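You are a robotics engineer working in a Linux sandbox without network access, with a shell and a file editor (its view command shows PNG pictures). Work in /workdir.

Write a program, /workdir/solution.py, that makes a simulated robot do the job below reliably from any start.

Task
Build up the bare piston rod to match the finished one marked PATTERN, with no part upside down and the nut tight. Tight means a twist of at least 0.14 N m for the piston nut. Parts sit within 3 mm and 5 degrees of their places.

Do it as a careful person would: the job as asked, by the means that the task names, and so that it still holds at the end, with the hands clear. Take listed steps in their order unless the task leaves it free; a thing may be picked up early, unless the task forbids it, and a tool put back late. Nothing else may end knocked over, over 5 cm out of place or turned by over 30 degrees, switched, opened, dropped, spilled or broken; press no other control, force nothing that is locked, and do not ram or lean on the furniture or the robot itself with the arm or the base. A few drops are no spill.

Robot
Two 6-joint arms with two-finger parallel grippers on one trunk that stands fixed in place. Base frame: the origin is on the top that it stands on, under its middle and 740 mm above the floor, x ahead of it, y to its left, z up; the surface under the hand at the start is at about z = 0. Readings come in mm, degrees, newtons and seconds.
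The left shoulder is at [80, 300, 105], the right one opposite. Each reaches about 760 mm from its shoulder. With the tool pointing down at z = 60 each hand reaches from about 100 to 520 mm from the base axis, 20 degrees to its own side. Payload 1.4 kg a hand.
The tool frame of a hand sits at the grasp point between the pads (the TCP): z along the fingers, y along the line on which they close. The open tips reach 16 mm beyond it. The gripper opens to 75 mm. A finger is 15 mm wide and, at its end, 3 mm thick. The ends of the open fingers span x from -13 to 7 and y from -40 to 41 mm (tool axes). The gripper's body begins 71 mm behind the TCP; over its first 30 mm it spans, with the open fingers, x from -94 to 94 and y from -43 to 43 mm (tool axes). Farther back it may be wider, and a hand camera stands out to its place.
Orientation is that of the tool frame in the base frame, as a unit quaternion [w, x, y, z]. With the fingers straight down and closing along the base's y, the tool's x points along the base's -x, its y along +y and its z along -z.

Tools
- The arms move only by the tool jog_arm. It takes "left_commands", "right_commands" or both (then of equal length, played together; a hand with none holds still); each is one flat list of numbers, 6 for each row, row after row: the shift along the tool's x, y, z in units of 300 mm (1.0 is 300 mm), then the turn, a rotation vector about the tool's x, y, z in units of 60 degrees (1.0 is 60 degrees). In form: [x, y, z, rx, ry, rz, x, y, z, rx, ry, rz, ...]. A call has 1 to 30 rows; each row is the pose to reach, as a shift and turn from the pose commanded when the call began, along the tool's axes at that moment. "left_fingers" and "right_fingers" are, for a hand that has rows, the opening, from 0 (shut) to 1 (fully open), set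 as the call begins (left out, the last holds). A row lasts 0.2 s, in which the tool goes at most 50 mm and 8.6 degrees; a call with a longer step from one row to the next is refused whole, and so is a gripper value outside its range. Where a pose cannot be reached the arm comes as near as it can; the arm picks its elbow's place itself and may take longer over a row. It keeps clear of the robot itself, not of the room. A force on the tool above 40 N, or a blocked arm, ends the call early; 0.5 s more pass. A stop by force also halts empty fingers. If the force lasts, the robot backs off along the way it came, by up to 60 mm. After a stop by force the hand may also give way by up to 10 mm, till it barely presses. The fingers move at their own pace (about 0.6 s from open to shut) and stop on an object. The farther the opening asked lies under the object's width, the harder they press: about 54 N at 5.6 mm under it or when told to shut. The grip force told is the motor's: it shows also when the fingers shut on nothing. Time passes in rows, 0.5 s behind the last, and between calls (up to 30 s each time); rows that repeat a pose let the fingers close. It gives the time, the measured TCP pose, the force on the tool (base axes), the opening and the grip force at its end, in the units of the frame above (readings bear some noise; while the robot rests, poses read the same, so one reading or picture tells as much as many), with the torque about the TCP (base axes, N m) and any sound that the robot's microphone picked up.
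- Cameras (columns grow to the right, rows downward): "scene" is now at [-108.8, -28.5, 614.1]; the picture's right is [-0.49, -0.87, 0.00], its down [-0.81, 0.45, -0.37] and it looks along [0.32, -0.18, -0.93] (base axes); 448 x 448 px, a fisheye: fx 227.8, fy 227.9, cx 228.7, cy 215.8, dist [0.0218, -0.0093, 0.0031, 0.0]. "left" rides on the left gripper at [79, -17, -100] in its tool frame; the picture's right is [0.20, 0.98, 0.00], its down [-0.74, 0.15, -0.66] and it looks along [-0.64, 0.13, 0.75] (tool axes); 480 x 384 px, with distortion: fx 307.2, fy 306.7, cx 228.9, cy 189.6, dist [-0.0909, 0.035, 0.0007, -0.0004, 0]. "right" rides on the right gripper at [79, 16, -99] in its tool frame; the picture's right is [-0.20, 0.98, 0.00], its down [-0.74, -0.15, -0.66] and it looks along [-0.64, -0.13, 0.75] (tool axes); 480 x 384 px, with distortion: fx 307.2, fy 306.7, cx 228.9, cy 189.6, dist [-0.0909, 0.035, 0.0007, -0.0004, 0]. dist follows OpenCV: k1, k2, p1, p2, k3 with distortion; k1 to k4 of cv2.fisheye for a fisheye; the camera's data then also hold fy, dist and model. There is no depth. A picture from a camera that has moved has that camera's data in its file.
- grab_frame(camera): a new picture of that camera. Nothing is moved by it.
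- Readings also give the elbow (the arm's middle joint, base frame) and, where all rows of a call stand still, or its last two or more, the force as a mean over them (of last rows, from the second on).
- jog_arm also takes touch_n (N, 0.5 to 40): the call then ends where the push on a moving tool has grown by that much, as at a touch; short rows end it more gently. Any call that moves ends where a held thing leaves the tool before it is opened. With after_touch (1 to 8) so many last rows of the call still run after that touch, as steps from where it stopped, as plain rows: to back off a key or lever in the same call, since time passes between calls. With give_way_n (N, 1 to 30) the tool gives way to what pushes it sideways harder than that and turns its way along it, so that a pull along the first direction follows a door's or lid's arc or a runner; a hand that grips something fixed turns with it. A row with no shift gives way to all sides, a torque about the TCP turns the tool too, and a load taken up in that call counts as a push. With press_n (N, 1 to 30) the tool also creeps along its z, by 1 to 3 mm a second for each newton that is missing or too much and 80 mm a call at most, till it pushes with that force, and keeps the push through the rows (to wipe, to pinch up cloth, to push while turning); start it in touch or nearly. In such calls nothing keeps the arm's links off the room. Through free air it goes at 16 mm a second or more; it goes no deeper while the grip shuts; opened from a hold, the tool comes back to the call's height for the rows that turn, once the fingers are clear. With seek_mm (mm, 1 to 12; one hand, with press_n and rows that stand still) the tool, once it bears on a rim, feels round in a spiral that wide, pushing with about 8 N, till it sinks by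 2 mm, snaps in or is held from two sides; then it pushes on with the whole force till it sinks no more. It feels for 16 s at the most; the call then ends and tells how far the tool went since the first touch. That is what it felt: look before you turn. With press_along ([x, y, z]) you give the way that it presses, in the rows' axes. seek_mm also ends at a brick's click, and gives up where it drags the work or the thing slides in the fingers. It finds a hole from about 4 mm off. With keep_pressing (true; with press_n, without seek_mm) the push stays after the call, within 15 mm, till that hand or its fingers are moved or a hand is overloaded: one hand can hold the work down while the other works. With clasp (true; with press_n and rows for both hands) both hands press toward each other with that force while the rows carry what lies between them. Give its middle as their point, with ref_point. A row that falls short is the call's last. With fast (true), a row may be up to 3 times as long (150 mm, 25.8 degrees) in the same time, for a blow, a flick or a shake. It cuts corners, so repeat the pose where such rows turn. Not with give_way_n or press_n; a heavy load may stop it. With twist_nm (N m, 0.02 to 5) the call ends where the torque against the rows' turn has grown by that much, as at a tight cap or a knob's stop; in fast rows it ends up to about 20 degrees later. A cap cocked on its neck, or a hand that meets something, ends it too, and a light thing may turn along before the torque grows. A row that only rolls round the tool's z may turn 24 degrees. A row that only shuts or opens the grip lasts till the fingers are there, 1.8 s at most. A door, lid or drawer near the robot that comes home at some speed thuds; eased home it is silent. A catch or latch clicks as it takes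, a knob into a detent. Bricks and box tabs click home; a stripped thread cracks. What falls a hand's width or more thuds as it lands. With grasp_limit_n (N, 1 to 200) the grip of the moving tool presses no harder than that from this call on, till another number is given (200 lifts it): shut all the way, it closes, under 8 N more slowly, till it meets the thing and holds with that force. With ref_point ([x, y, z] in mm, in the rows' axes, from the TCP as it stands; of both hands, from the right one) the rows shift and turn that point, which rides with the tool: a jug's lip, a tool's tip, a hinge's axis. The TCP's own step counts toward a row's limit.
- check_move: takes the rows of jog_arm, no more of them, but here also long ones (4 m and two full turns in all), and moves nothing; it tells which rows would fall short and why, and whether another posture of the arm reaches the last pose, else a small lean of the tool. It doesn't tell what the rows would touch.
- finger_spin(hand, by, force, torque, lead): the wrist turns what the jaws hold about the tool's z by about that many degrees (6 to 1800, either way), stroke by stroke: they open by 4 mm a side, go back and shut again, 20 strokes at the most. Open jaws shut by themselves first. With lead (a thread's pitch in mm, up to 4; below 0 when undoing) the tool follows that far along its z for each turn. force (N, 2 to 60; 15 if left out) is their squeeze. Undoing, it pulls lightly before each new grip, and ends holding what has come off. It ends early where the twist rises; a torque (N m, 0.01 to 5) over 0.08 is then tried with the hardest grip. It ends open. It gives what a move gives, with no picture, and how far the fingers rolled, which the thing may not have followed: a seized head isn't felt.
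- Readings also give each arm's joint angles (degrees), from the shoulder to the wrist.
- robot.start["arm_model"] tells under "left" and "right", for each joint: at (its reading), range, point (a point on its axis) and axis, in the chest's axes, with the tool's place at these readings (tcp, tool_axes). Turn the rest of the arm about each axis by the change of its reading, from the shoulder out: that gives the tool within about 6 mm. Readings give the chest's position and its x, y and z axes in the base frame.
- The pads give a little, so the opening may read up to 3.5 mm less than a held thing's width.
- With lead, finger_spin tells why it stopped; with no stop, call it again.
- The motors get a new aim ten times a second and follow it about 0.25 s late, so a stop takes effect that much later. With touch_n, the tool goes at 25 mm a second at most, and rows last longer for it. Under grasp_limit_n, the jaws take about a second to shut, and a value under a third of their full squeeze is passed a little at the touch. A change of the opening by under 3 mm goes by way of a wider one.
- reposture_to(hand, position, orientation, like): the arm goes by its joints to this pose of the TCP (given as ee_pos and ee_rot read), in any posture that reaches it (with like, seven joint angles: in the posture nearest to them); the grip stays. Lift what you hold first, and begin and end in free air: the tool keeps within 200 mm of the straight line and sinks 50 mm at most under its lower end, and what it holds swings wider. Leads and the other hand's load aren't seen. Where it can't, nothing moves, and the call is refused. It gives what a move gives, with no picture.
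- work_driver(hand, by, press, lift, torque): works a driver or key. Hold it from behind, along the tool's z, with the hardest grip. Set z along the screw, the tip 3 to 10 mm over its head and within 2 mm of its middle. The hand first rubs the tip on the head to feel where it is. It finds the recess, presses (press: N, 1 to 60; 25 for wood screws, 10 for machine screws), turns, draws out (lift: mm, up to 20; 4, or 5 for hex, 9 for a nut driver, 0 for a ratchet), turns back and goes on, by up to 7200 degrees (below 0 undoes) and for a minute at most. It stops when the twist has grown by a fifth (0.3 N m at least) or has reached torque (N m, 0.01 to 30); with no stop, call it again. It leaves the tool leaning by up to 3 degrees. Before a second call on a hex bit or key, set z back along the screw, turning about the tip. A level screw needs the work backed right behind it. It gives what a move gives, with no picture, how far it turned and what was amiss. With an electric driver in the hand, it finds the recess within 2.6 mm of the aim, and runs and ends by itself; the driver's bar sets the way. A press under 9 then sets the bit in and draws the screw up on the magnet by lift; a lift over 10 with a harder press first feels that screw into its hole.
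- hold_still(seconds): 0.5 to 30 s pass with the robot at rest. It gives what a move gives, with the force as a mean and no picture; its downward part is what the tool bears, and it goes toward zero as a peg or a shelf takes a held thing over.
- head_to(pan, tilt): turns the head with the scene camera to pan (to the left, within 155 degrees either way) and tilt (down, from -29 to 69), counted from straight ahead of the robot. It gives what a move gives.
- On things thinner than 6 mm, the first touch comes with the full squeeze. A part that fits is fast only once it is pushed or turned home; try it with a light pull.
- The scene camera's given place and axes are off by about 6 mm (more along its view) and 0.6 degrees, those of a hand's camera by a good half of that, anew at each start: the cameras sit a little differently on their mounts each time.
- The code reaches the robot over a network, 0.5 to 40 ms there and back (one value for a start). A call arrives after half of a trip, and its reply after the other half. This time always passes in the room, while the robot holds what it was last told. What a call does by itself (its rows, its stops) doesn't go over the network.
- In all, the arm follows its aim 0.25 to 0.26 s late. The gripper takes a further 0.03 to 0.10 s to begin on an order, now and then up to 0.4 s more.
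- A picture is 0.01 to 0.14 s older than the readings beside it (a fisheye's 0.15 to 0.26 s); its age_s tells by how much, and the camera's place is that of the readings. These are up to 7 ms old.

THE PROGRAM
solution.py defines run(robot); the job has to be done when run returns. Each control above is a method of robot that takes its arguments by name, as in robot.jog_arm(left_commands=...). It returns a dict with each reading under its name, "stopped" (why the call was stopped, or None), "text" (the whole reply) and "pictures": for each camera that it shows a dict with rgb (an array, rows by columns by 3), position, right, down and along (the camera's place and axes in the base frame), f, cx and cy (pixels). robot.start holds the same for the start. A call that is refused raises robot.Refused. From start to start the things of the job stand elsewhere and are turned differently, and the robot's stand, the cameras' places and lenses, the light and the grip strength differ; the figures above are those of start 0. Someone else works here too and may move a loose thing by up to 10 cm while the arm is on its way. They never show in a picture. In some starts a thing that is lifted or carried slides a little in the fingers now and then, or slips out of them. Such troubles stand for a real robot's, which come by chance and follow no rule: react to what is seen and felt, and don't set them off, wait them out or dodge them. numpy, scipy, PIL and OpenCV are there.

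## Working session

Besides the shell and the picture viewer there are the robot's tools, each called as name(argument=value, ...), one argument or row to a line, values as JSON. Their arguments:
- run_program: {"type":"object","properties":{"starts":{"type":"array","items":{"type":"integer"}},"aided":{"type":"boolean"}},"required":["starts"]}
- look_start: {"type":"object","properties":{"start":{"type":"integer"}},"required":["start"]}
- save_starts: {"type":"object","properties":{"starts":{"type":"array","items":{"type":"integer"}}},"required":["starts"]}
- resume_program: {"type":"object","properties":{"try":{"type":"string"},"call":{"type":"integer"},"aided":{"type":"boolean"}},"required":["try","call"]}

Start 0 reads:
clock: 0.0
left_ee_pos: [398.3, 298.1, 131.4]
left_ee_rot: [0.001, -0.001, 1.0, -0.001]
left_force: [0.5, -0.4, -0.3]
left_torque: [0.01, -0.02, 0.04]
left_finger_gap: 74.9
left_grasp_force: 0.0
left_joint angles: [0.2, 24.9, 0.0, 72.6, 82.4, 89.9, 0.4]
left_elbow: [190.9, 298.9, 343.8]
right_ee_pos: [399.1, -298.1, 130.9]
right_ee_rot: [0.003, 0.001, 1.0, 0.002]
right_force: [1.0, 0.4, -0.3]
right_torque: [0.0, 0.01, 0.03]
right_finger_gap: 74.9
right_grasp_force: 0.1
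right_joint angles: [0.2, 24.9, 0.0, 72.7, 82.1, 89.8, 0.3]
right_elbow: [191.1, -299.9, 344.0]
chest position: [-0.1, -0.0, 105.0]
chest axes: [[1.0, 0.0, 0.0], [0.0, 1.0, 0.0], [0.0, 0.0, 1.0]]
head pan, tilt: [-29.1, 68.3]
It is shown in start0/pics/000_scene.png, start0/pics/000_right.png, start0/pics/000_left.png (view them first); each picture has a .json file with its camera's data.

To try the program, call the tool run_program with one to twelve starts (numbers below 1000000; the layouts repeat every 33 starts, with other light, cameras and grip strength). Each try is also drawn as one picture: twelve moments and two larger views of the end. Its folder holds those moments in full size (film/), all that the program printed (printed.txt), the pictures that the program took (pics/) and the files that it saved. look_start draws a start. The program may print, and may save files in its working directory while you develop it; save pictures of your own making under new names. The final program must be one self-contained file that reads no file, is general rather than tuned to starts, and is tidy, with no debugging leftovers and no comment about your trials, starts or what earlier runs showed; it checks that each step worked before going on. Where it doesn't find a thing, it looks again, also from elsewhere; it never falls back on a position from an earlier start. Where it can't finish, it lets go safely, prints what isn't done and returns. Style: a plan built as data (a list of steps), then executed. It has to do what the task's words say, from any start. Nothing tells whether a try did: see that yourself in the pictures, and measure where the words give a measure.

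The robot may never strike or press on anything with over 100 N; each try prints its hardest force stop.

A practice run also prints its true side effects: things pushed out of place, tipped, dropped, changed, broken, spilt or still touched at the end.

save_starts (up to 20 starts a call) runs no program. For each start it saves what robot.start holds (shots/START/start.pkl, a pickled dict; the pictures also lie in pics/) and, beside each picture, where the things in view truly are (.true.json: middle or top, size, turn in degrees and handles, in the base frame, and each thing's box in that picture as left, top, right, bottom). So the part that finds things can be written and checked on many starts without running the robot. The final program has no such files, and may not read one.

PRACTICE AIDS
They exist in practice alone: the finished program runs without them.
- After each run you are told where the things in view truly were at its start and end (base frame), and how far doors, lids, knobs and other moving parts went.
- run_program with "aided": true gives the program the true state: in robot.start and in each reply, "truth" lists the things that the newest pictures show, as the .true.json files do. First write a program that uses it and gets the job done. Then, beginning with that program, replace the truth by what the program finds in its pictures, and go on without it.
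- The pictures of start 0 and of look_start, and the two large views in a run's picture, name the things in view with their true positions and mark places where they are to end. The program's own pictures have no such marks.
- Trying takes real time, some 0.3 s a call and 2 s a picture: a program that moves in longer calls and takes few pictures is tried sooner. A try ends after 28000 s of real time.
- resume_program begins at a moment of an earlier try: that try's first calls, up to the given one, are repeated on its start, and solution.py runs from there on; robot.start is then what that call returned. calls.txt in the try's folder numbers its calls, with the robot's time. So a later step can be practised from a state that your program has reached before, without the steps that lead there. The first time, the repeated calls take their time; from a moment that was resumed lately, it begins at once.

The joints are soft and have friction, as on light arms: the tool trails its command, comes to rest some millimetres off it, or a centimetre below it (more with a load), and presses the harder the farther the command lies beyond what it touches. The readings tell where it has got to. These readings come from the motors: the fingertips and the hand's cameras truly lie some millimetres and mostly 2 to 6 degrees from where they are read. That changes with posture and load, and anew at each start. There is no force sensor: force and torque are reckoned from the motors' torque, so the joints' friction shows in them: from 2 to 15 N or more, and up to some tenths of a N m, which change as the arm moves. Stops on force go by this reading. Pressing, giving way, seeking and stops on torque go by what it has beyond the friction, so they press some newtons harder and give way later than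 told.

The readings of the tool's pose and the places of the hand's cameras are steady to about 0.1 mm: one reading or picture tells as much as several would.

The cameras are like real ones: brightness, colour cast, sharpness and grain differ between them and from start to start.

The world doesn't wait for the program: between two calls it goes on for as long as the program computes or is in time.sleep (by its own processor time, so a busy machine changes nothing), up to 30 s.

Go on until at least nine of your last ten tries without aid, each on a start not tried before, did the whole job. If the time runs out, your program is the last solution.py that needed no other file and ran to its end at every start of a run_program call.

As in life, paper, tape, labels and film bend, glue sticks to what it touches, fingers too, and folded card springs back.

```bash
cd /workdir; ls -laR . | head -50; cat start0/pics/*.json; nproc; free -g; python3 -V
```

```text
.:
total 16
drwxr-xr-x  4 agent agent 4096 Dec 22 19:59 .
drwxr-xr-x 22 root  root  4096 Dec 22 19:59 ..
drwxr-xr-x  2 agent agent 4096 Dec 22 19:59 pics
drwxr-xr-x  3 agent agent 4096 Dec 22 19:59 start0

./pics:
total 8
drwxr-xr-x 2 agent agent 4096 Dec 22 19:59 .
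drwxr-xr-x 4 agent agent 4096 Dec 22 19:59 ..

./start0:
total 12
drwxr-xr-x 3 agent agent 4096 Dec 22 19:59 .
drwxr-xr-x 4 agent agent 4096 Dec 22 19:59 ..
drwxr-xr-x 2 agent agent 4096 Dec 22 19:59 pics

./start0/pics:
total 736
drwxr-xr-x 2 agent agent   4096 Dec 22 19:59 .
drwxr-xr-x 3 agent agent   4096 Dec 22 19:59 ..
-rw-r--r-- 1 agent agent    273 Jan  1  1970 000_left.json
-rw-r--r-- 1 agent agent 258272 Jan  1  1970 000_left.png
-rw-r--r-- 1 agent agent    272 Jan  1  1970 000_right.json
-rw-r--r-- 1 agent agent 196520 Jan  1  1970 000_right.png
-rw-r--r-- 1 agent agent    270 Jan  1  1970 000_scene.json
-rw-r--r-- 1 agent agent 274093 Jan  1  1970 000_scene.png
{"position": [317.6, 281.3, 231.9], "right": [-0.2053, 0.9787, -0.0008], "down": [0.7371, 0.1552, 0.6577], "along": [0.6439, 0.1344, -0.7533], "f": 307.2, "cx": 228.9, "cy": 189.6, "fy": 306.7, "dist": [-0.0909, 0.035, 0.0007, -0.0004, 0], "model": "radial", "age_s": 0.12}{"position": [320.4, -282.0, 231.3], "right": [0.2041, 0.979, 0.0061], "down": [0.7348, -0.1573, 0.6599], "along": [0.647, -0.1302, -0.7513], "f": 307.2, "cx": 228.9, "cy": 189.6, "fy": 306.7, "dist": [-0.0909, 0.035, 0.0007, -0.0004, 0], "model": "radial", "age_s": 0.11}{"position": [-108.8, -28.5, 614.1], "right": [-0.4863, -0.8738, 0.0], "down": [-0.8121, 0.4519, -0.3691], "along": [0.3225, -0.1795, -0.9294], "f": 227.8, "cx": 228.7, "cy": 215.8, "fy": 227.9, "dist": [0.0218, -0.0093, 0.0031, 0.0], "model": "fisheye", "age_s": 0.173}2
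               total        used        free      shared  buff/cache   available
Mem:               3           0           3           0           0           3
Swap:              0           0           0
Python 3.13.15
```

View /workdir/start0/pics/000_scene.png

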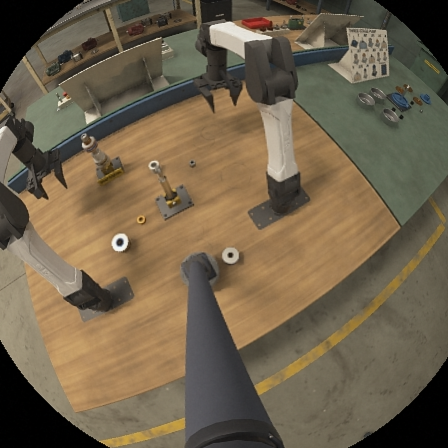

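View /workdir/start0/pics/000_right.png

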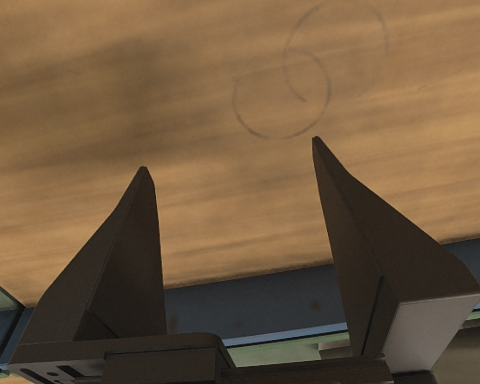

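View /workdir/start0/pics/000_left.png

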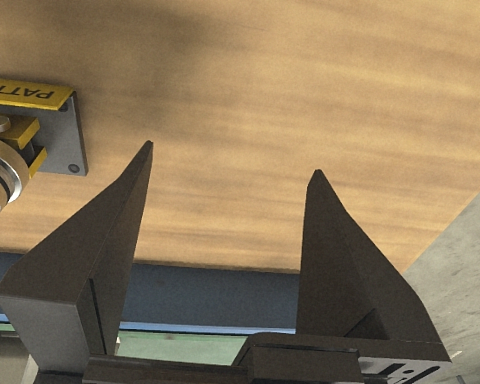

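look_start(
  start=0,
)

```text
clock: 0.0
left_ee_pos: [398.3, 298.1, 131.4]
left_ee_rot: [0.001, -0.001, 1.0, -0.001]
left_force: [0.5, -0.4, -0.3]
left_torque: [0.01, -0.02, 0.04]
left_finger_gap: 74.9
left_grasp_force: 0.0
left_joint angles: [0.2, 24.9, 0.0, 72.6, 82.4, 89.9, 0.4]
left_elbow: [190.9, 298.9, 343.8]
right_ee_pos: [399.1, -298.1, 130.9]
right_ee_rot: [0.003, 0.001, 1.0, 0.002]
right_force: [1.0, 0.4, -0.3]
right_torque: [0.0, 0.01, 0.03]
right_finger_gap: 74.9
right_grasp_force: 0.1
right_joint angles: [0.2, 24.9, 0.0, 72.7, 82.1, 89.8, 0.3]
right_elbow: [191.1, -299.9, 344.0]
chest position: [-0.1, -0.0, 105.0]
chest axes: [[1.0, 0.0, 0.0], [0.0, 1.0, 0.0], [0.0, 0.0, 1.0]]
head pan, tilt: [-29.1, 68.3]
pictures: runs/001_start0/pics/000_scene.png, runs/001_start0/pics/000_right.png, runs/001_start0/pics/000_left.png
```

save_starts(
  starts=[0,1,2,3,4,5,6,7,8,9,10,11,12,13,14,15,16,17,18,19],
)

```text
shots/0: start.pkl, 
shots/1: start.pkl, pics/000_scene.true.json, pics/000_right.true.json, pics/000_left.true.json
shots/2: start.pkl, pics/000_scene.true.json, pics/000_right.true.json, pics/000_left.true.json
shots/3: start.pkl, pics/000_scene.true.json, pics/000_right.true.json, pics/000_left.true.json
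shots/4: start.pkl, pics/000_scene.true.json, pics/000_right.true.json, pics/000_left.true.json
shots/5: start.pkl, pics/000_scene.true.json, pics/000_right.true.json, pics/000_left.true.json
shots/6: start.pkl, 
shots/7: start.pkl, pics/000_scene.true.json, pics/000_right.true.json, pics/000_left.true.json
shots/8: start.pkl, pics/000_scene.true.json, pics/000_right.true.json, pics/000_left.true.json
shots/9: start.pkl, pics/000_scene.true.json, pics/000_right.true.json, pics/000_left.true.json
shots/10: start.pkl, pics/000_scene.true.json, pics/000_right.true.json, pics/000_left.true.json
shots/11: start.pkl, pics/000_scene.true.json, pics/000_right.true.json, pics/000_left.true.json
shots/12: start.pkl, pics/000_scene.true.json, pics/000_right.true.json, pics/000_left.true.json
shots/13: start.pkl, pics/000_scene.true.json, pics/000_right.true.json, pics/000_left.true.json
shots/14: start.pkl, pics/000_scene.true.json, pics/000_right.true.json, pics/000_left.true.json
shots/15: start.pkl, pics/000_scene.true.json, pics/000_right.true.json, pics/000_left.true.json
shots/16: start.pkl, 
shots/17: start.pkl, 
shots/18: start.pkl, pics/000_scene.true.json, pics/000_right.true.json, pics/000_left.true.json
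shots/19: start.pkl, pics/000_scene.true.json, pics/000_right.true.json, pics/000_left.true.json
```

```bash
cd /workdir; ls -R shots/0 shots/1 runs; cat shots/1/pics/000_scene.true.json; echo; cat shots/1/pics/000_left.true.json; echo; python3 -c "
import pickle,pprint
d=pickle.load(open('shots/1/start.pkl','rb'))
for k,v in d.items():
    if k=='pictures':
        for c,p in v.items():
            print(c,{kk:(vv if kk!='rgb' else vv.shape) for kk,vv in p.items()})
    else: print(k,':',v)
"
```

```text
runs:
001_start0

runs/001_start0:
pics

runs/001_start0/pics:
000_left.json
000_left.png
000_right.json
000_right.png
000_scene.json
000_scene.png

shots/0:
pics
start.pkl

shots/0/pics:
000_left.json
000_left.png
000_right.json
000_right.png
000_scene.json
000_scene.png

shots/1:
pics
start.pkl

shots/1/pics:
000_left.json
000_left.png
000_left.true.json
000_right.json
000_right.png
000_right.true.json
000_scene.json
000_scene.png
000_scene.true.json
{"time_s": 0.0, "things": [{"name": "cylinder gland", "centre": [379.0, 230.0, 18.0], "size": [54.0, 54.0, 36.0], "yaw": -77.0, "tilt": 180, "foot_top_z": [0.0, 36.0], "box": [153, 204, 168, 222]}, {"name": "stop tube", "centre": [380.0, -68.0, 15.0], "size": [34.0, 34.0, 30.0], "yaw": 16.0, "tilt": 0, "foot_top_z": [0.0, 30.0], "box": [243, 207, 253, 220]}, {"name": "banded piston", "centre": [155.0, -223.0, 13.0], "size": [46.0, 46.0, 26.0], "yaw": -26.0, "tilt": 0, "foot_top_z": [0.0, 26.0], "box": [294, 265, 312, 283]}, {"name": "cushion ring", "centre": [300.0, 234.0, 6.0], "size": [26.0, 26.0, 12.0], "yaw": -172.0, "tilt": 0, "foot_top_z": [0.0, 12.0], "box": [153, 231, 161, 239]}, {"name": "piston nut", "centre": [390.0, -137.0, 9.0], "size": [19.0, 22.0, 18.0], "yaw": -91.0, "tilt": 0, "foot_top_z": [0.0, 18.0]}]}
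{"time_s": 0.0, "things": [{"name": "cylinder gland", "centre": [379.0, 230.0, 18.0], "size": [54.0, 54.0, 36.0], "yaw": -77.0, "tilt": 180, "foot_top_z": [0.0, 36.0], "box": [76, -6, 174, 95]}, {"name": "stop tube", "centre": [380.0, -68.0, 15.0], "size": [34.0, 34.0, 30.0], "yaw": 16.0, "tilt": 0, "foot_top_z": [0.0, 30.0]}, {"name": "banded piston", "centre": [155.0, -223.0, 13.0], "size": [46.0, 46.0, 26.0], "yaw": -26.0, "tilt": 0, "foot_top_z": [0.0, 26.0]}, {"name": "cushion ring", "centre": [300.0, 234.0, 6.0], "size": [26.0, 26.0, 12.0], "yaw": -172.0, "tilt": 0, "foot_top_z": [0.0, 12.0]}, {"name": "piston nut", "centre": [390.0, -137.0, 9.0], "size": [19.0, 22.0, 18.0], "yaw": -91.0, "tilt": 0, "foot_top_z": [0.0, 18.0]}]}
stopped : None
text : clock: 0.0
left_ee_pos: [399.3, 297.5, 118.7]
left_ee_rot: [0.003, -0.001, 1.0, -0.001]
left_force: [0.1, -0.4, 0.2]
left_torque: [0.02, 0.0, -0.04]
left_finger_gap: 75.0
left_grasp_force: 0.1
left_joint angles: [0.3, 24.6, 0.0, 75.9, 79.2, 89.9, 0.4]
left_elbow: [190.2, 299.1, 345.0]
right_ee_pos: [397.2, -298.0, 131.6]
right_ee_rot: [-0.002, -0.006, 1.0, 0.002]
right_force: [-0.3, 1.4, 0.1]
right_torque: [0.0, -0.02, -0.03]
right_finger_gap: 75.0
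right_grasp_force: 0.0
right_joint angles: [0.2, 24.9, 0.0, 72.6, 82.6, 89.8, -0.4]
right_elbow: [190.9, -299.1, 344.0]
chest position: [-0.2, -0.1, 105.0]
chest axes: [[1.0, 0.0, 0.0], [0.0, 1.0, 0.0], [0.0, 0.0, 1.0]]
head pan, tilt: [-0.3, 53.3]
clock : 0.0
left_ee_pos : [399.3, 297.5, 118.7]
left_ee_rot : [0.003, -0.001, 1.0, -0.001]
left_force : [0.1, -0.4, 0.2]
left_torque : [0.02, 0.0, -0.04]
left_finger_gap : 75.0
left_grasp_force : 0.1
left_joint angles : [0.3, 24.6, 0.0, 75.9, 79.2, 89.9, 0.4]
left_elbow : [190.2, 299.1, 345.0]
right_ee_pos : [397.2, -298.0, 131.6]
right_ee_rot : [-0.002, -0.006, 1.0, 0.002]
right_force : [-0.3, 1.4, 0.1]
right_torque : [0.0, -0.02, -0.03]
right_finger_gap : 75.0
right_grasp_force : 0.0
right_joint angles : [0.2, 24.9, 0.0, 72.6, 82.6, 89.8, -0.4]
right_elbow : [190.9, -299.1, 344.0]
chest position : [-0.2, -0.1, 105.0]
chest axes : [[1.0, 0.0, 0.0], [0.0, 1.0, 0.0], [0.0, 0.0, 1.0]]
head pan, tilt : [-0.3, 53.3]
scene {'position': array([-8.27e+01, -4.00e-01,  6.32e+02]), 'right': array([-0.0059, -1.    ,  0.    ]), 'down': array([-0.8023,  0.0047, -0.5969]), 'along': array([ 0.5969, -0.0035, -0.8023]), 'f': 227.8, 'cx': 228.7, 'cy': 215.8, 'fy': 227.9, 'dist': array([ 0.0218, -0.0093,  0.0031,  0.    ]), 'model': 'fisheye', 'age_s': 0.206, 'rgb': (448, 448, 3)}
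right {'position': array([ 318.1, -282.6,  232.6]), 'right': array([0.1922, 0.9814, 0.0039]), 'down': array([ 0.7421, -0.148 ,  0.6538]), 'along': array([ 0.6421, -0.1228, -0.7567]), 'f': 307.2, 'cx': 228.9, 'cy': 189.6, 'fy': 306.7, 'dist': array([-0.0909,  0.035 ,  0.0007, -0.0004,  0.    ]), 'model': 'radial', 'age_s': 0.096, 'rgb': (384, 480, 3)}
left {'position': array([321.2, 280.4, 218.7]), 'right': array([-0.2044,  0.9789, -0.0027]), 'down': array([0.7348, 0.1553, 0.6602]), 'along': array([ 0.6466,  0.133 , -0.7511]), 'f': 307.2, 'cx': 228.9, 'cy': 189.6, 'fy': 306.7, 'dist': array([-0.0909,  0.035 ,  0.0007, -0.0004,  0.    ]), 'model': 'radial', 'age_s': 0.086, 'rgb': (384, 480, 3)}
arm_model : {'left': {'at': [0.27, 24.65, 0.0, 75.87, 79.18, 89.87, 0.38], 'range': [[-148.0, 173.0], [-88.0, 118.0], [0.0, 0.0], [2.0, 175.0], [-88.0, 88.0], [2.0, 178.0], [-118.0, 118.0]], 'point': [[60.0, 300.0, -40.9], [80.0, 299.9, 0.0], [80.0, 299.9, 0.0], [190.1, 299.4, 240.0], [441.9, 298.2, 254.3], [481.8, 298.0, 180.5], [442.5, 298.1, 145.0]], 'axis': [[0.0, 0.0, -1.0], [0.0047, 1.0, 0.0], [0.0, 0.0, 0.0], [0.0047, 1.0, 0.0], [0.0047, 1.0, 0.0], [1.0, -0.0047, 0.0052], [-0.0052, 0.0023, 1.0]], 'slides': [False, False, False, False, False, False, False], 'tcp': [399.2, 297.7, 13.7], 'tool_axes': [[-1.0, -0.0018, -0.0052], [-0.0018, 1.0, -0.0023], [0.0052, -0.0023, -1.0]]}, 'right': {'at': [0.24, 24.94, 0.0, 72.6, 82.63, 89.79, -0.43], 'range': [[-148.0, 173.0], [-88.0, 118.0], [0.0, 0.0], [2.0, 175.0], [-88.0, 88.0], [2.0, 178.0], [-118.0, 118.0]], 'point': [[60.0, -300.0, -40.9], [80.0, -299.9, 0.0], [80.0, -299.9, 0.0], [191.3, -299.4, 239.4], [442.1, -298.4, 266.7], [481.4, -298.2, 192.6], [441.8, -298.3, 157.4]], 'axis': [[0.0, 0.0, 1.0], [-0.0042, 1.0, 0.0], [0.0, 0.0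, 0.0], [-0.0042, 1.0, 0.0], [-0.0042, 1.0, 0.0], [-1.0, -0.0042, 0.0031], [-0.0031, 0.0037, -1.0]], 'slides': [False, False, False, False, False, False, False], 'tcp': [397.3, -298.3, 26.5], 'tool_axes': [[-0.9999, -0.0116, 0.0031], [-0.0116, 0.9999, 0.0037], [-0.0031, 0.0037, -1.0]]}}
```

View /workdir/runs/001_start0/pics/000_scene.png

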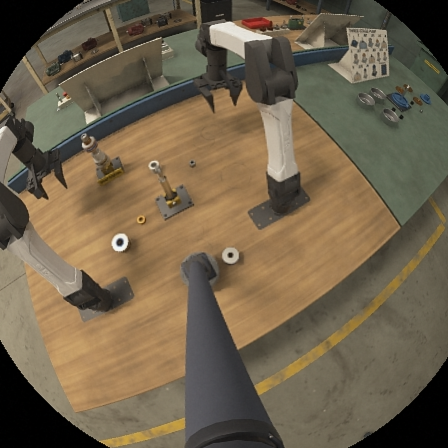

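```bash
cd /workdir; mkdir -p dev; python3 -c "
import json,glob,pickle
for s in range(20):
    d=pickle.load(open(f'shots/{s}/start.pkl','rb'))
    print(s,[l for l in d['text'].split('\n') if 'head' in l or 'ee_pos' in l or 'chest p' in l], d['pictures']['scene']['position'],d['pictures']['scene']['f'],d['pictures']['left']['f'])
    try:
        t=json.load(open(f'shots/{s}/pics/000_scene.true.json'))
    except: continue
    for th in t['things']:
        print('   ',th['name'],th['centre'],th['size'],th['yaw'],th['tilt'], [k for k in th if k not in ('name','centre','size','yaw','tilt','foot_top_z','box')])
"
python3 -c "
from PIL import Image
W=Image.new('RGB',(448*4,448*3))
for s in range(12):
    W.paste(Image.open(f'shots/{s}/pics/000_scene.png'),(448*(s%4),448*(s//4)))
W.save('dev/m.png')
"
```

```text
0 ['left_ee_pos: [398.3, 298.1, 131.4]', 'right_ee_pos: [399.1, -298.1, 130.9]', 'chest position: [-0.1, -0.0, 105.0]', 'head pan, tilt: [-29.1, 68.3]'] [-108.8  -28.5  614.1] 227.8 307.2
1 ['left_ee_pos: [399.3, 297.5, 118.7]', 'right_ee_pos: [397.2, -298.0, 131.6]', 'chest position: [-0.2, -0.1, 105.0]', 'head pan, tilt: [-0.3, 53.3]'] [-8.27e+01 -4.00e-01  6.32e+02] 227.8 307.2
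    cylinder gland [379.0, 230.0, 18.0] [54.0, 54.0, 36.0] -77.0 180 []
    stop tube [380.0, -68.0, 15.0] [34.0, 34.0, 30.0] 16.0 0 []
    banded piston [155.0, -223.0, 13.0] [46.0, 46.0, 26.0] -26.0 0 []
    cushion ring [300.0, 234.0, 6.0] [26.0, 26.0, 12.0] -172.0 0 []
    piston nut [390.0, -137.0, 9.0] [19.0, 22.0, 18.0] -91.0 0 []
2 ['left_ee_pos: [397.0, 297.8, 131.6]', 'right_ee_pos: [398.2, -297.9, 130.9]', 'chest position: [0.0, 0.2, 104.9]', 'head pan, tilt: [11.0, 53.7]'] [-84.6  14.7 631.5] 227.8 307.2
    cylinder gland [418.0, 134.0, 18.0] [54.0, 54.0, 36.0] -62.0 180 []
    stop tube [355.0, -196.0, 15.0] [34.0, 34.0, 30.0] 129.0 0 []
    banded piston [446.0, -176.0, 13.0] [46.0, 46.0, 26.0] 139.0 0 []
    cushion ring [302.0, 240.0, 6.0] [26.0, 26.0, 12.0] -171.0 0 []
    piston nut [416.0, -275.0, 9.0] [19.0, 22.0, 18.0] -5.0 0 []
3 ['left_ee_pos: [397.4, 298.3, 131.6]', 'right_ee_pos: [398.2, -297.7, 130.7]', 'chest position: [0.0, 0.1, 105.1]', 'head pan, tilt: [-20.7, 44.5]'] [-79.7 -30.3 644.6] 227.8 307.2
    cylinder gland [297.0, 217.0, 18.0] [54.0, 54.0, 36.0] -96.0 180 []
    stop tube [189.0, -33.0, 15.0] [34.0, 34.0, 30.0] 75.0 0 []
    banded piston [323.0, -228.0, 13.0] [46.0, 46.0, 26.0] -153.0 0 []
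    cushion ring [419.0, 327.0, 6.0] [26.0, 26.0, 12.0] 142.0 0 []
4 ['left_ee_pos: [396.8, 297.4, 132.2]', 'right_ee_pos: [398.5, -297.6, 130.9]', 'chest position: [-0.0, -0.1, 105.0]', 'head pan, tilt: [1.3, 57.4]'] [-87.3   1.6 626.7] 227.8 307.2
    cylinder gland [340.0, 164.0, 18.0] [54.0, 54.0, 36.0] -103.0 180 []
    stop tube [455.0, -185.0, 15.0] [34.0, 34.0, 30.0] 98.0 0 []
    banded piston [271.0, -329.0, 13.0] [46.0, 46.0, 26.0] -6.0 0 []
    cushion ring [367.0, 93.0, 6.0] [26.0, 26.0, 12.0] 1.0 0 []
    piston nut [440.0, -94.0, 9.0] [19.0, 22.0, 18.0] -53.0 0 []
5 ['left_ee_pos: [399.8, 297.9, 114.1]', 'right_ee_pos: [399.3, -297.4, 130.6]', 'chest position: [0.1, 0.2, 104.8]', 'head pan, tilt: [-25.0, 65.0]'] [-102.8  -26.7  617.6] 227.8 307.2
    cylinder gland [225.0, 100.0, 18.0] [54.0, 54.0, 36.0] -90.0 180 []
    stop tube [202.0, -211.0, 15.0] [34.0, 34.0, 30.0] -54.0 0 []
    cushion ring [313.0, 144.0, 6.0] [26.0, 26.0, 12.0] -42.0 0 []
6 ['left_ee_pos: [399.0, 298.6, 121.9]', 'right_ee_pos: [399.9, -298.6, 130.3]', 'chest position: [0.0, -0.0, 104.8]', 'head pan, tilt: [-24.8, 53.0]'] [-89.6 -32.7 632.5] 227.8 307.2
7 ['left_ee_pos: [399.4, 297.7, 118.5]', 'right_ee_pos: [398.4, -298.0, 130.6]', 'chest position: [-0.1, 0.0, 104.8]', 'head pan, tilt: [30.3, 50.3]'] [-90.5  40.7 636.2] 227.8 307.2
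    cylinder gland [273.0, 181.0, 18.0] [54.0, 54.0, 36.0] -69.0 180 []
    stop tube [287.0, -209.0, 15.0] [34.0, 34.0, 30.0] 2.0 0 []
    banded piston [315.0, -29.0, 13.0] [46.0, 46.0, 26.0] 149.0 0 []
    cushion ring [276.0, 54.0, 6.0] [26.0, 26.0, 12.0] -119.0 0 []
    piston nut [419.0, -63.0, 9.0] [19.0, 22.0, 18.0] 26.0 0 []
8 ['left_ee_pos: [398.7, 297.8, 132.5]', 'right_ee_pos: [397.3, -297.9, 131.5]', 'chest position: [0.0, 0.2, 105.2]', 'head pan, tilt: [25.9, 61.2]'] [-98.8  29.7 622. ] 227.8 307.2
    cylinder gland [233.0, 138.0, 18.0] [54.0, 54.0, 36.0] -86.0 180 []
    stop tube [432.0, -199.0, 15.0] [34.0, 34.0, 30.0] 73.0 0 []
    banded piston [462.0, -81.0, 13.0] [46.0, 46.0, 26.0] -6.0 0 []
    cushion ring [369.0, -138.0, 6.0] [26.0, 26.0, 12.0] 98.0 0 []
    piston nut [234.0, -143.0, 9.0] [19.0, 22.0, 18.0] 52.0 0 []
9 ['left_ee_pos: [399.5, 297.8, 118.7]', 'right_ee_pos: [399.6, -298.2, 130.3]', 'chest position: [0.1, 0.1, 105.1]', 'head pan, tilt: [14.5, 45.8]'] [-78.   21.1 642.7] 227.8 307.2
    cylinder gland [216.0, 184.0, 18.0] [54.0, 54.0, 36.0] -75.0 180 []
    stop tube [239.0, 49.0, 15.0] [34.0, 34.0, 30.0] 76.0 0 []
    banded piston [465.0, 107.0, 13.0] [46.0, 46.0, 26.0] 121.0 0 []
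    cushion ring [370.0, 140.0, 6.0] [26.0, 26.0, 12.0] 84.0 0 []
    piston nut [264.0, -54.0, 9.0] [19.0, 22.0, 18.0] 36.0 0 []
10 ['left_ee_pos: [399.1, 297.8, 122.6]', 'right_ee_pos: [399.7, -297.9, 130.3]', 'chest position: [-0.0, -0.2, 105.0]', 'head pan, tilt: [2.6, 68.8]'] [-102.1    2.6  613.7] 227.8 307.2
    cylinder gland [208.0, 236.0, 18.0] [54.0, 54.0, 36.0] -91.0 180 []
    stop tube [305.0, -202.0, 15.0] [34.0, 34.0, 30.0] 8.0 0 []
    banded piston [260.0, 156.0, 13.0] [46.0, 46.0, 26.0] 109.0 0 []
    cushion ring [342.0, 151.0, 6.0] [26.0, 26.0, 12.0] 99.0 0 []
    piston nut [258.0, -85.0, 9.0] [19.0, 22.0, 18.0] -16.0 0 []
11 ['left_ee_pos: [397.1, 298.1, 133.6]', 'right_ee_pos: [397.2, -297.9, 131.5]', 'chest position: [0.2, 0.2, 104.8]', 'head pan, tilt: [-13.3, 68.8]'] [-103.5  -13.3  613.7] 227.8 307.2
    cylinder gland [410.0, 114.0, 18.0] [54.0, 54.0, 36.0] -95.0 180 []
    stop tube [224.0, -204.0, 15.0] [34.0, 34.0, 30.0] -144.0 0 []
    banded piston [149.0, -78.0, 13.0] [46.0, 46.0, 26.0] -56.0 0 []
    cushion ring [449.0, -36.0, 6.0] [26.0, 26.0, 12.0] -12.0 0 []
    piston nut [436.0, -300.0, 9.0] [19.0, 22.0, 18.0] 14.0 0 []
12 ['left_ee_pos: [397.8, 298.3, 133.1]', 'right_ee_pos: [398.9, -298.0, 130.8]', 'chest position: [0.0, 0.1, 105.3]', 'head pan, tilt: [-8.1, 49.4]'] [-79.5 -11.4 637.4] 227.8 307.2
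    cylinder gland [297.0, 157.0, 18.0] [54.0, 54.0, 36.0] -59.0 180 []
    stop tube [259.0, -207.0, 15.0] [34.0, 34.0, 30.0] -66.0 0 []
    banded piston [514.0, 194.0, 13.0] [46.0, 46.0, 26.0] 51.0 0 []
    cushion ring [367.0, -46.0, 6.0] [26.0, 26.0, 12.0] -21.0 0 []
13 ['left_ee_pos: [398.2, 297.5, 131.4]', 'right_ee_pos: [398.0, -298.0, 130.9]', 'chest position: [0.0, -0.1, 105.2]', 'head pan, tilt: [11.8, 68.8]'] [-103.2   11.8  613.7] 227.8 307.2
    cylinder gland [406.0, 90.0, 18.0] [54.0, 54.0, 36.0] -97.0 180 []
    stop tube [366.0, -281.0, 15.0] [34.0, 34.0, 30.0] 149.0 0 []
    banded piston [428.0, -137.0, 13.0] [46.0, 46.0, 26.0] -52.0 0 []
    cushion ring [207.0, -4.0, 6.0] [26.0, 26.0, 12.0] 6.0 0 []
    piston nut [344.0, 28.0, 9.0] [19.0, 22.0, 18.0] -18.0 0 []
14 ['left_ee_pos: [398.3, 297.7, 131.3]', 'right_ee_pos: [398.6, -298.1, 130.8]', 'chest position: [-0.1, 0.0, 105.0]', 'head pan, tilt: [-10.8, 68.8]'] [-103.   -10.8  613.7] 227.8 307.2
    cylinder gland [136.0, 84.0, 18.0] [54.0, 54.0, 36.0] -115.0 180 []
    stop tube [330.0, -352.0, 15.0] [34.0, 34.0, 30.0] 173.0 0 []
    banded piston [330.0, -188.0, 13.0] [46.0, 46.0, 26.0] 171.0 0 []
    cushion ring [217.0, 222.0, 6.0] [26.0, 26.0, 12.0] 167.0 0 []
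15 ['left_ee_pos: [399.2, 297.8, 124.7]', 'right_ee_pos: [398.2, -297.7, 130.7]', 'chest position: [-0.1, -0.2, 104.9]', 'head pan, tilt: [17.8, 38.0]'] [-73.4  27.8 654.7] 227.8 307.2
    cylinder gland [250.0, 69.0, 18.0] [54.0, 54.0, 36.0] -94.0 180 []
    stop tube [202.0, -85.0, 15.0] [34.0, 34.0, 30.0] 7.0 0 []
    banded piston [509.0, -159.0, 13.0] [46.0, 46.0, 26.0] 37.0 0 []
    cushion ring [353.0, -24.0, 6.0] [26.0, 26.0, 12.0] -10.0 0 []
    piston nut [249.0, -254.0, 9.0] [19.0, 22.0, 18.0] -154.0 0 []
16 ['left_ee_pos: [398.7, 298.2, 124.6]', 'right_ee_pos: [397.3, -297.9, 130.8]', 'chest position: [0.2, -0.1, 105.0]', 'head pan, tilt: [19.5, 43.0]'] [-77.9  29.1 646.9] 227.8 307.2
17 ['left_ee_pos: [398.4, 297.9, 134.1]', 'right_ee_pos: [398.5, -298.0, 131.0]', 'chest position: [0.0, 0.0, 105.1]', 'head pan, tilt: [13.7, 58.7]'] [-90.9  16.8 625. ] 227.8 307.2
18 ['left_ee_pos: [397.9, 297.9, 133.8]', 'right_ee_pos: [398.5, -297.9, 130.6]', 'chest position: [-0.1, -0.1, 105.0]', 'head pan, tilt: [-55.3, 51.9]'] [-115.2  -64.9  633.9] 227.8 307.2
    cylinder gland [246.0, 2.0, 18.0] [54.0, 54.0, 36.0] -92.0 180 []
    stop tube [158.0, -523.0, 15.0] [34.0, 34.0, 30.0] -110.0 0 []
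    banded piston [143.0, -128.0, 13.0] [46.0, 46.0, 26.0] -169.0 0 []
    cushion ring [360.0, -100.0, 6.0] [26.0, 26.0, 12.0] -148.0 0 []
19 ['left_ee_pos: [397.0, 297.8, 133.0]', 'right_ee_pos: [397.7, -298.0, 131.4]', 'chest position: [-0.1, -0.1, 104.9]', 'head pan, tilt: [-44.7, 55.6]'] [-106.9  -52.6  629. ] 227.8 307.2
    cylinder gland [291.0, 24.0, 18.0] [54.0, 54.0, 36.0] -97.0 180 []
    stop tube [429.0, -157.0, 15.0] [34.0, 34.0, 30.0] 64.0 0 []
    banded piston [359.0, -482.0, 13.0] [46.0, 46.0, 26.0] -132.0 0 []
    cushion ring [172.0, -47.0, 6.0] [26.0, 26.0, 12.0] 21.0 0 []
```

View /workdir/dev/m.png

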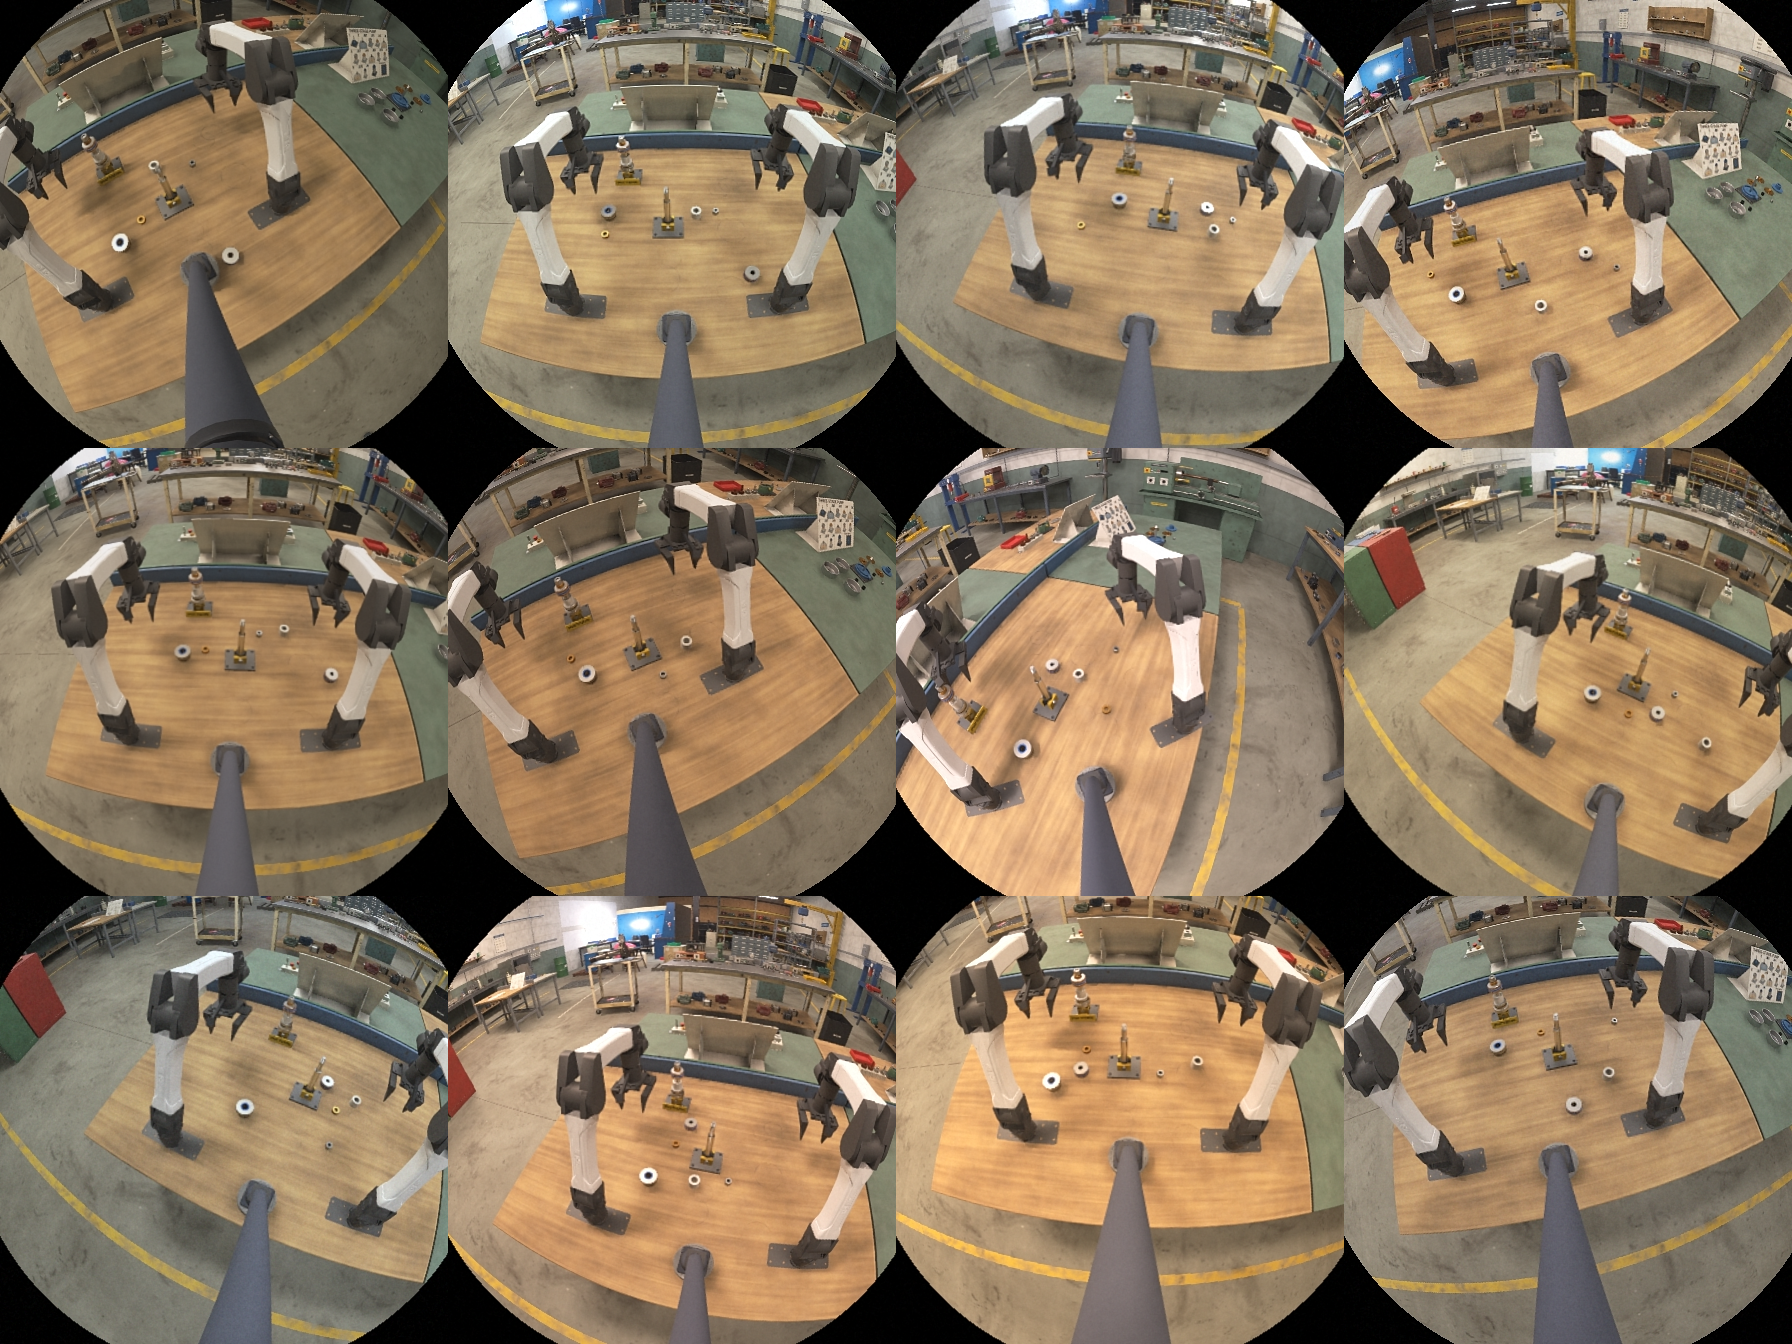

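save_starts(
  starts=[20,21,22,23,24,25,26,27,28,29,30,31,32],
)

```text
shots/20: start.pkl, pics/000_scene.true.json, pics/000_right.true.json, pics/000_left.true.json
shots/21: start.pkl, pics/000_scene.true.json, pics/000_right.true.json, pics/000_left.true.json
shots/22: start.pkl, 
shots/23: start.pkl, pics/000_scene.true.json, pics/000_right.true.json, pics/000_left.true.json
shots/24: start.pkl, pics/000_scene.true.json, pics/000_right.true.json, pics/000_left.true.json
shots/25: start.pkl, pics/000_scene.true.json, pics/000_right.true.json, pics/000_left.true.json
shots/26: start.pkl, pics/000_scene.true.json, pics/000_right.true.json, pics/000_left.true.json
shots/27: start.pkl, pics/000_scene.true.json, pics/000_right.true.json, pics/000_left.true.json
shots/28: start.pkl, pics/000_scene.true.json, pics/000_right.true.json, pics/000_left.true.json
shots/29: start.pkl, pics/000_scene.true.json, pics/000_right.true.json, pics/000_left.true.json
shots/30: start.pkl, pics/000_scene.true.json, pics/000_right.true.json, pics/000_left.true.json
shots/31: start.pkl, pics/000_scene.true.json, pics/000_right.true.json, pics/000_left.true.json
shots/32: start.pkl, pics/000_scene.true.json, pics/000_right.true.json, pics/000_left.true.json
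```

```bash
cd /workdir; python3 -c "
import json,glob,pickle
for s in range(20,33):
    d=pickle.load(open(f'shots/{s}/start.pkl','rb'))
    print(s,[l for l in d['text'].split('\n') if 'head' in l])
    try:
        t=json.load(open(f'shots/{s}/pics/000_scene.true.json'))
    except: continue
    print('   ',[(th['name'].split()[-1],th['centre'][:2],th['tilt'],th['size'][2]) for th in t['things']])
"
python3 -c "
from PIL import Image
W=Image.new('RGB',(448*5,448*4))
for i,s in enumerate(range(13,33)):
    W.paste(Image.open(f'shots/{s}/pics/000_scene.png'),(448*(i%5),448*(i//5)))
W.save('dev/m.png')
"; python3 -c "import cv2,scipy,numpy;print(cv2.__version__,scipy.__version__,numpy.__version__)"; pip list 2>/dev/null; which gcc cc
```

```text
20 ['head pan, tilt: [10.3, 68.8]']
    [('gland', [300.0, 69.0], 180, 36.0), ('tube', [230.0, -168.0], 0, 30.0), ('piston', [126.0, 18.0], 0, 26.0), ('ring', [399.0, 62.0], 0, 12.0), ('nut', [366.0, -282.0], 0, 18.0)]
21 ['head pan, tilt: [-3.0, 42.2]']
    [('gland', [142.0, 9.0], 180, 36.0), ('tube', [332.0, -28.0], 0, 30.0), ('piston', [219.0, -473.0], 0, 26.0), ('nut', [167.0, -106.0], 0, 18.0)]
22 ['head pan, tilt: [7.0, 66.4]']
23 ['head pan, tilt: [-19.5, 68.8]']
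    [('gland', [121.0, 166.0], 180, 36.0), ('tube', [285.0, 139.0], 0, 30.0), ('piston', [392.0, 68.0], 0, 26.0), ('ring', [197.0, -53.0], 0, 12.0), ('nut', [418.0, -275.0], 0, 18.0)]
24 ['head pan, tilt: [11.8, 47.9]']
    [('gland', [190.0, 172.0], 180, 36.0), ('tube', [178.0, -86.0], 0, 30.0), ('piston', [374.0, -29.0], 0, 26.0), ('ring', [227.0, 84.0], 0, 12.0), ('nut', [77.0, 63.0], 0, 18.0)]
25 ['head pan, tilt: [28.5, 62.0]']
    [('gland', [149.0, 82.0], 180, 36.0), ('tube', [383.0, -59.0], 0, 30.0), ('piston', [148.0, -37.0], 0, 26.0), ('ring', [316.0, 236.0], 0, 12.0), ('nut', [234.0, -165.0], 0, 18.0)]
26 ['head pan, tilt: [-31.5, 68.8]']
    [('gland', [221.0, 173.0], 180, 36.0), ('tube', [418.0, -44.0], 0, 30.0), ('piston', [398.0, 132.0], 0, 26.0), ('ring', [250.0, 64.0], 0, 12.0), ('nut', [276.0, -200.0], 0, 18.0)]
27 ['head pan, tilt: [-0.8, 54.7]']
    [('gland', [283.0, 23.0], 180, 36.0), ('tube', [325.0, -79.0], 0, 30.0), ('piston', [269.0, -369.0], 0, 26.0), ('ring', [430.0, 100.0], 0, 12.0), ('nut', [149.0, -149.0], 0, 18.0)]
28 ['head pan, tilt: [32.1, 62.4]']
    [('gland', [423.0, 203.0], 180, 36.0), ('tube', [361.0, -161.0], 0, 30.0), ('piston', [202.0, -110.0], 0, 26.0), ('ring', [497.0, 227.0], 0, 12.0), ('nut', [278.0, -126.0], 0, 18.0)]
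29 ['head pan, tilt: [1.3, 33.9]']
    [('gland', [290.0, 208.0], 180, 36.0), ('tube', [243.0, 49.0], 0, 30.0), ('piston', [349.0, -197.0], 0, 26.0), ('ring', [444.0, 7.0], 0, 12.0), ('nut', [208.0, -156.0], 0, 18.0)]
30 ['head pan, tilt: [-30.0, 51.4]']
    [('gland', [96.0, 120.0], 180, 36.0), ('tube', [405.0, -28.0], 0, 30.0), ('piston', [217.0, -297.0], 0, 26.0), ('ring', [243.0, 101.0], 0, 12.0), ('nut', [136.0, 28.0], 0, 18.0)]
31 ['head pan, tilt: [1.1, 46.8]']
    [('gland', [169.0, 161.0], 180, 36.0), ('tube', [150.0, 67.0], 0, 30.0), ('piston', [313.0, 99.0], 0, 26.0), ('ring', [94.0, 39.0], 0, 12.0), ('nut', [379.0, -272.0], 0, 18.0)]
32 ['head pan, tilt: [-24.6, 53.7]']
    [('gland', [198.0, 20.0], 180, 36.0), ('tube', [127.0, -136.0], 0, 30.0), ('piston', [346.0, -46.0], 0, 26.0), ('ring', [321.0, 54.0], 0, 12.0), ('nut', [399.0, -292.0], 0, 18.0)]
4.12.0 1.16.1 2.3.5which: no gcc in (/usr/local/sbin:/usr/local/bin:/usr/sbin:/usr/bin:/sbin:/bin)
which: no cc in (/usr/local/sbin:/usr/local/bin:/usr/sbin:/usr/bin:/sbin:/bin)
```

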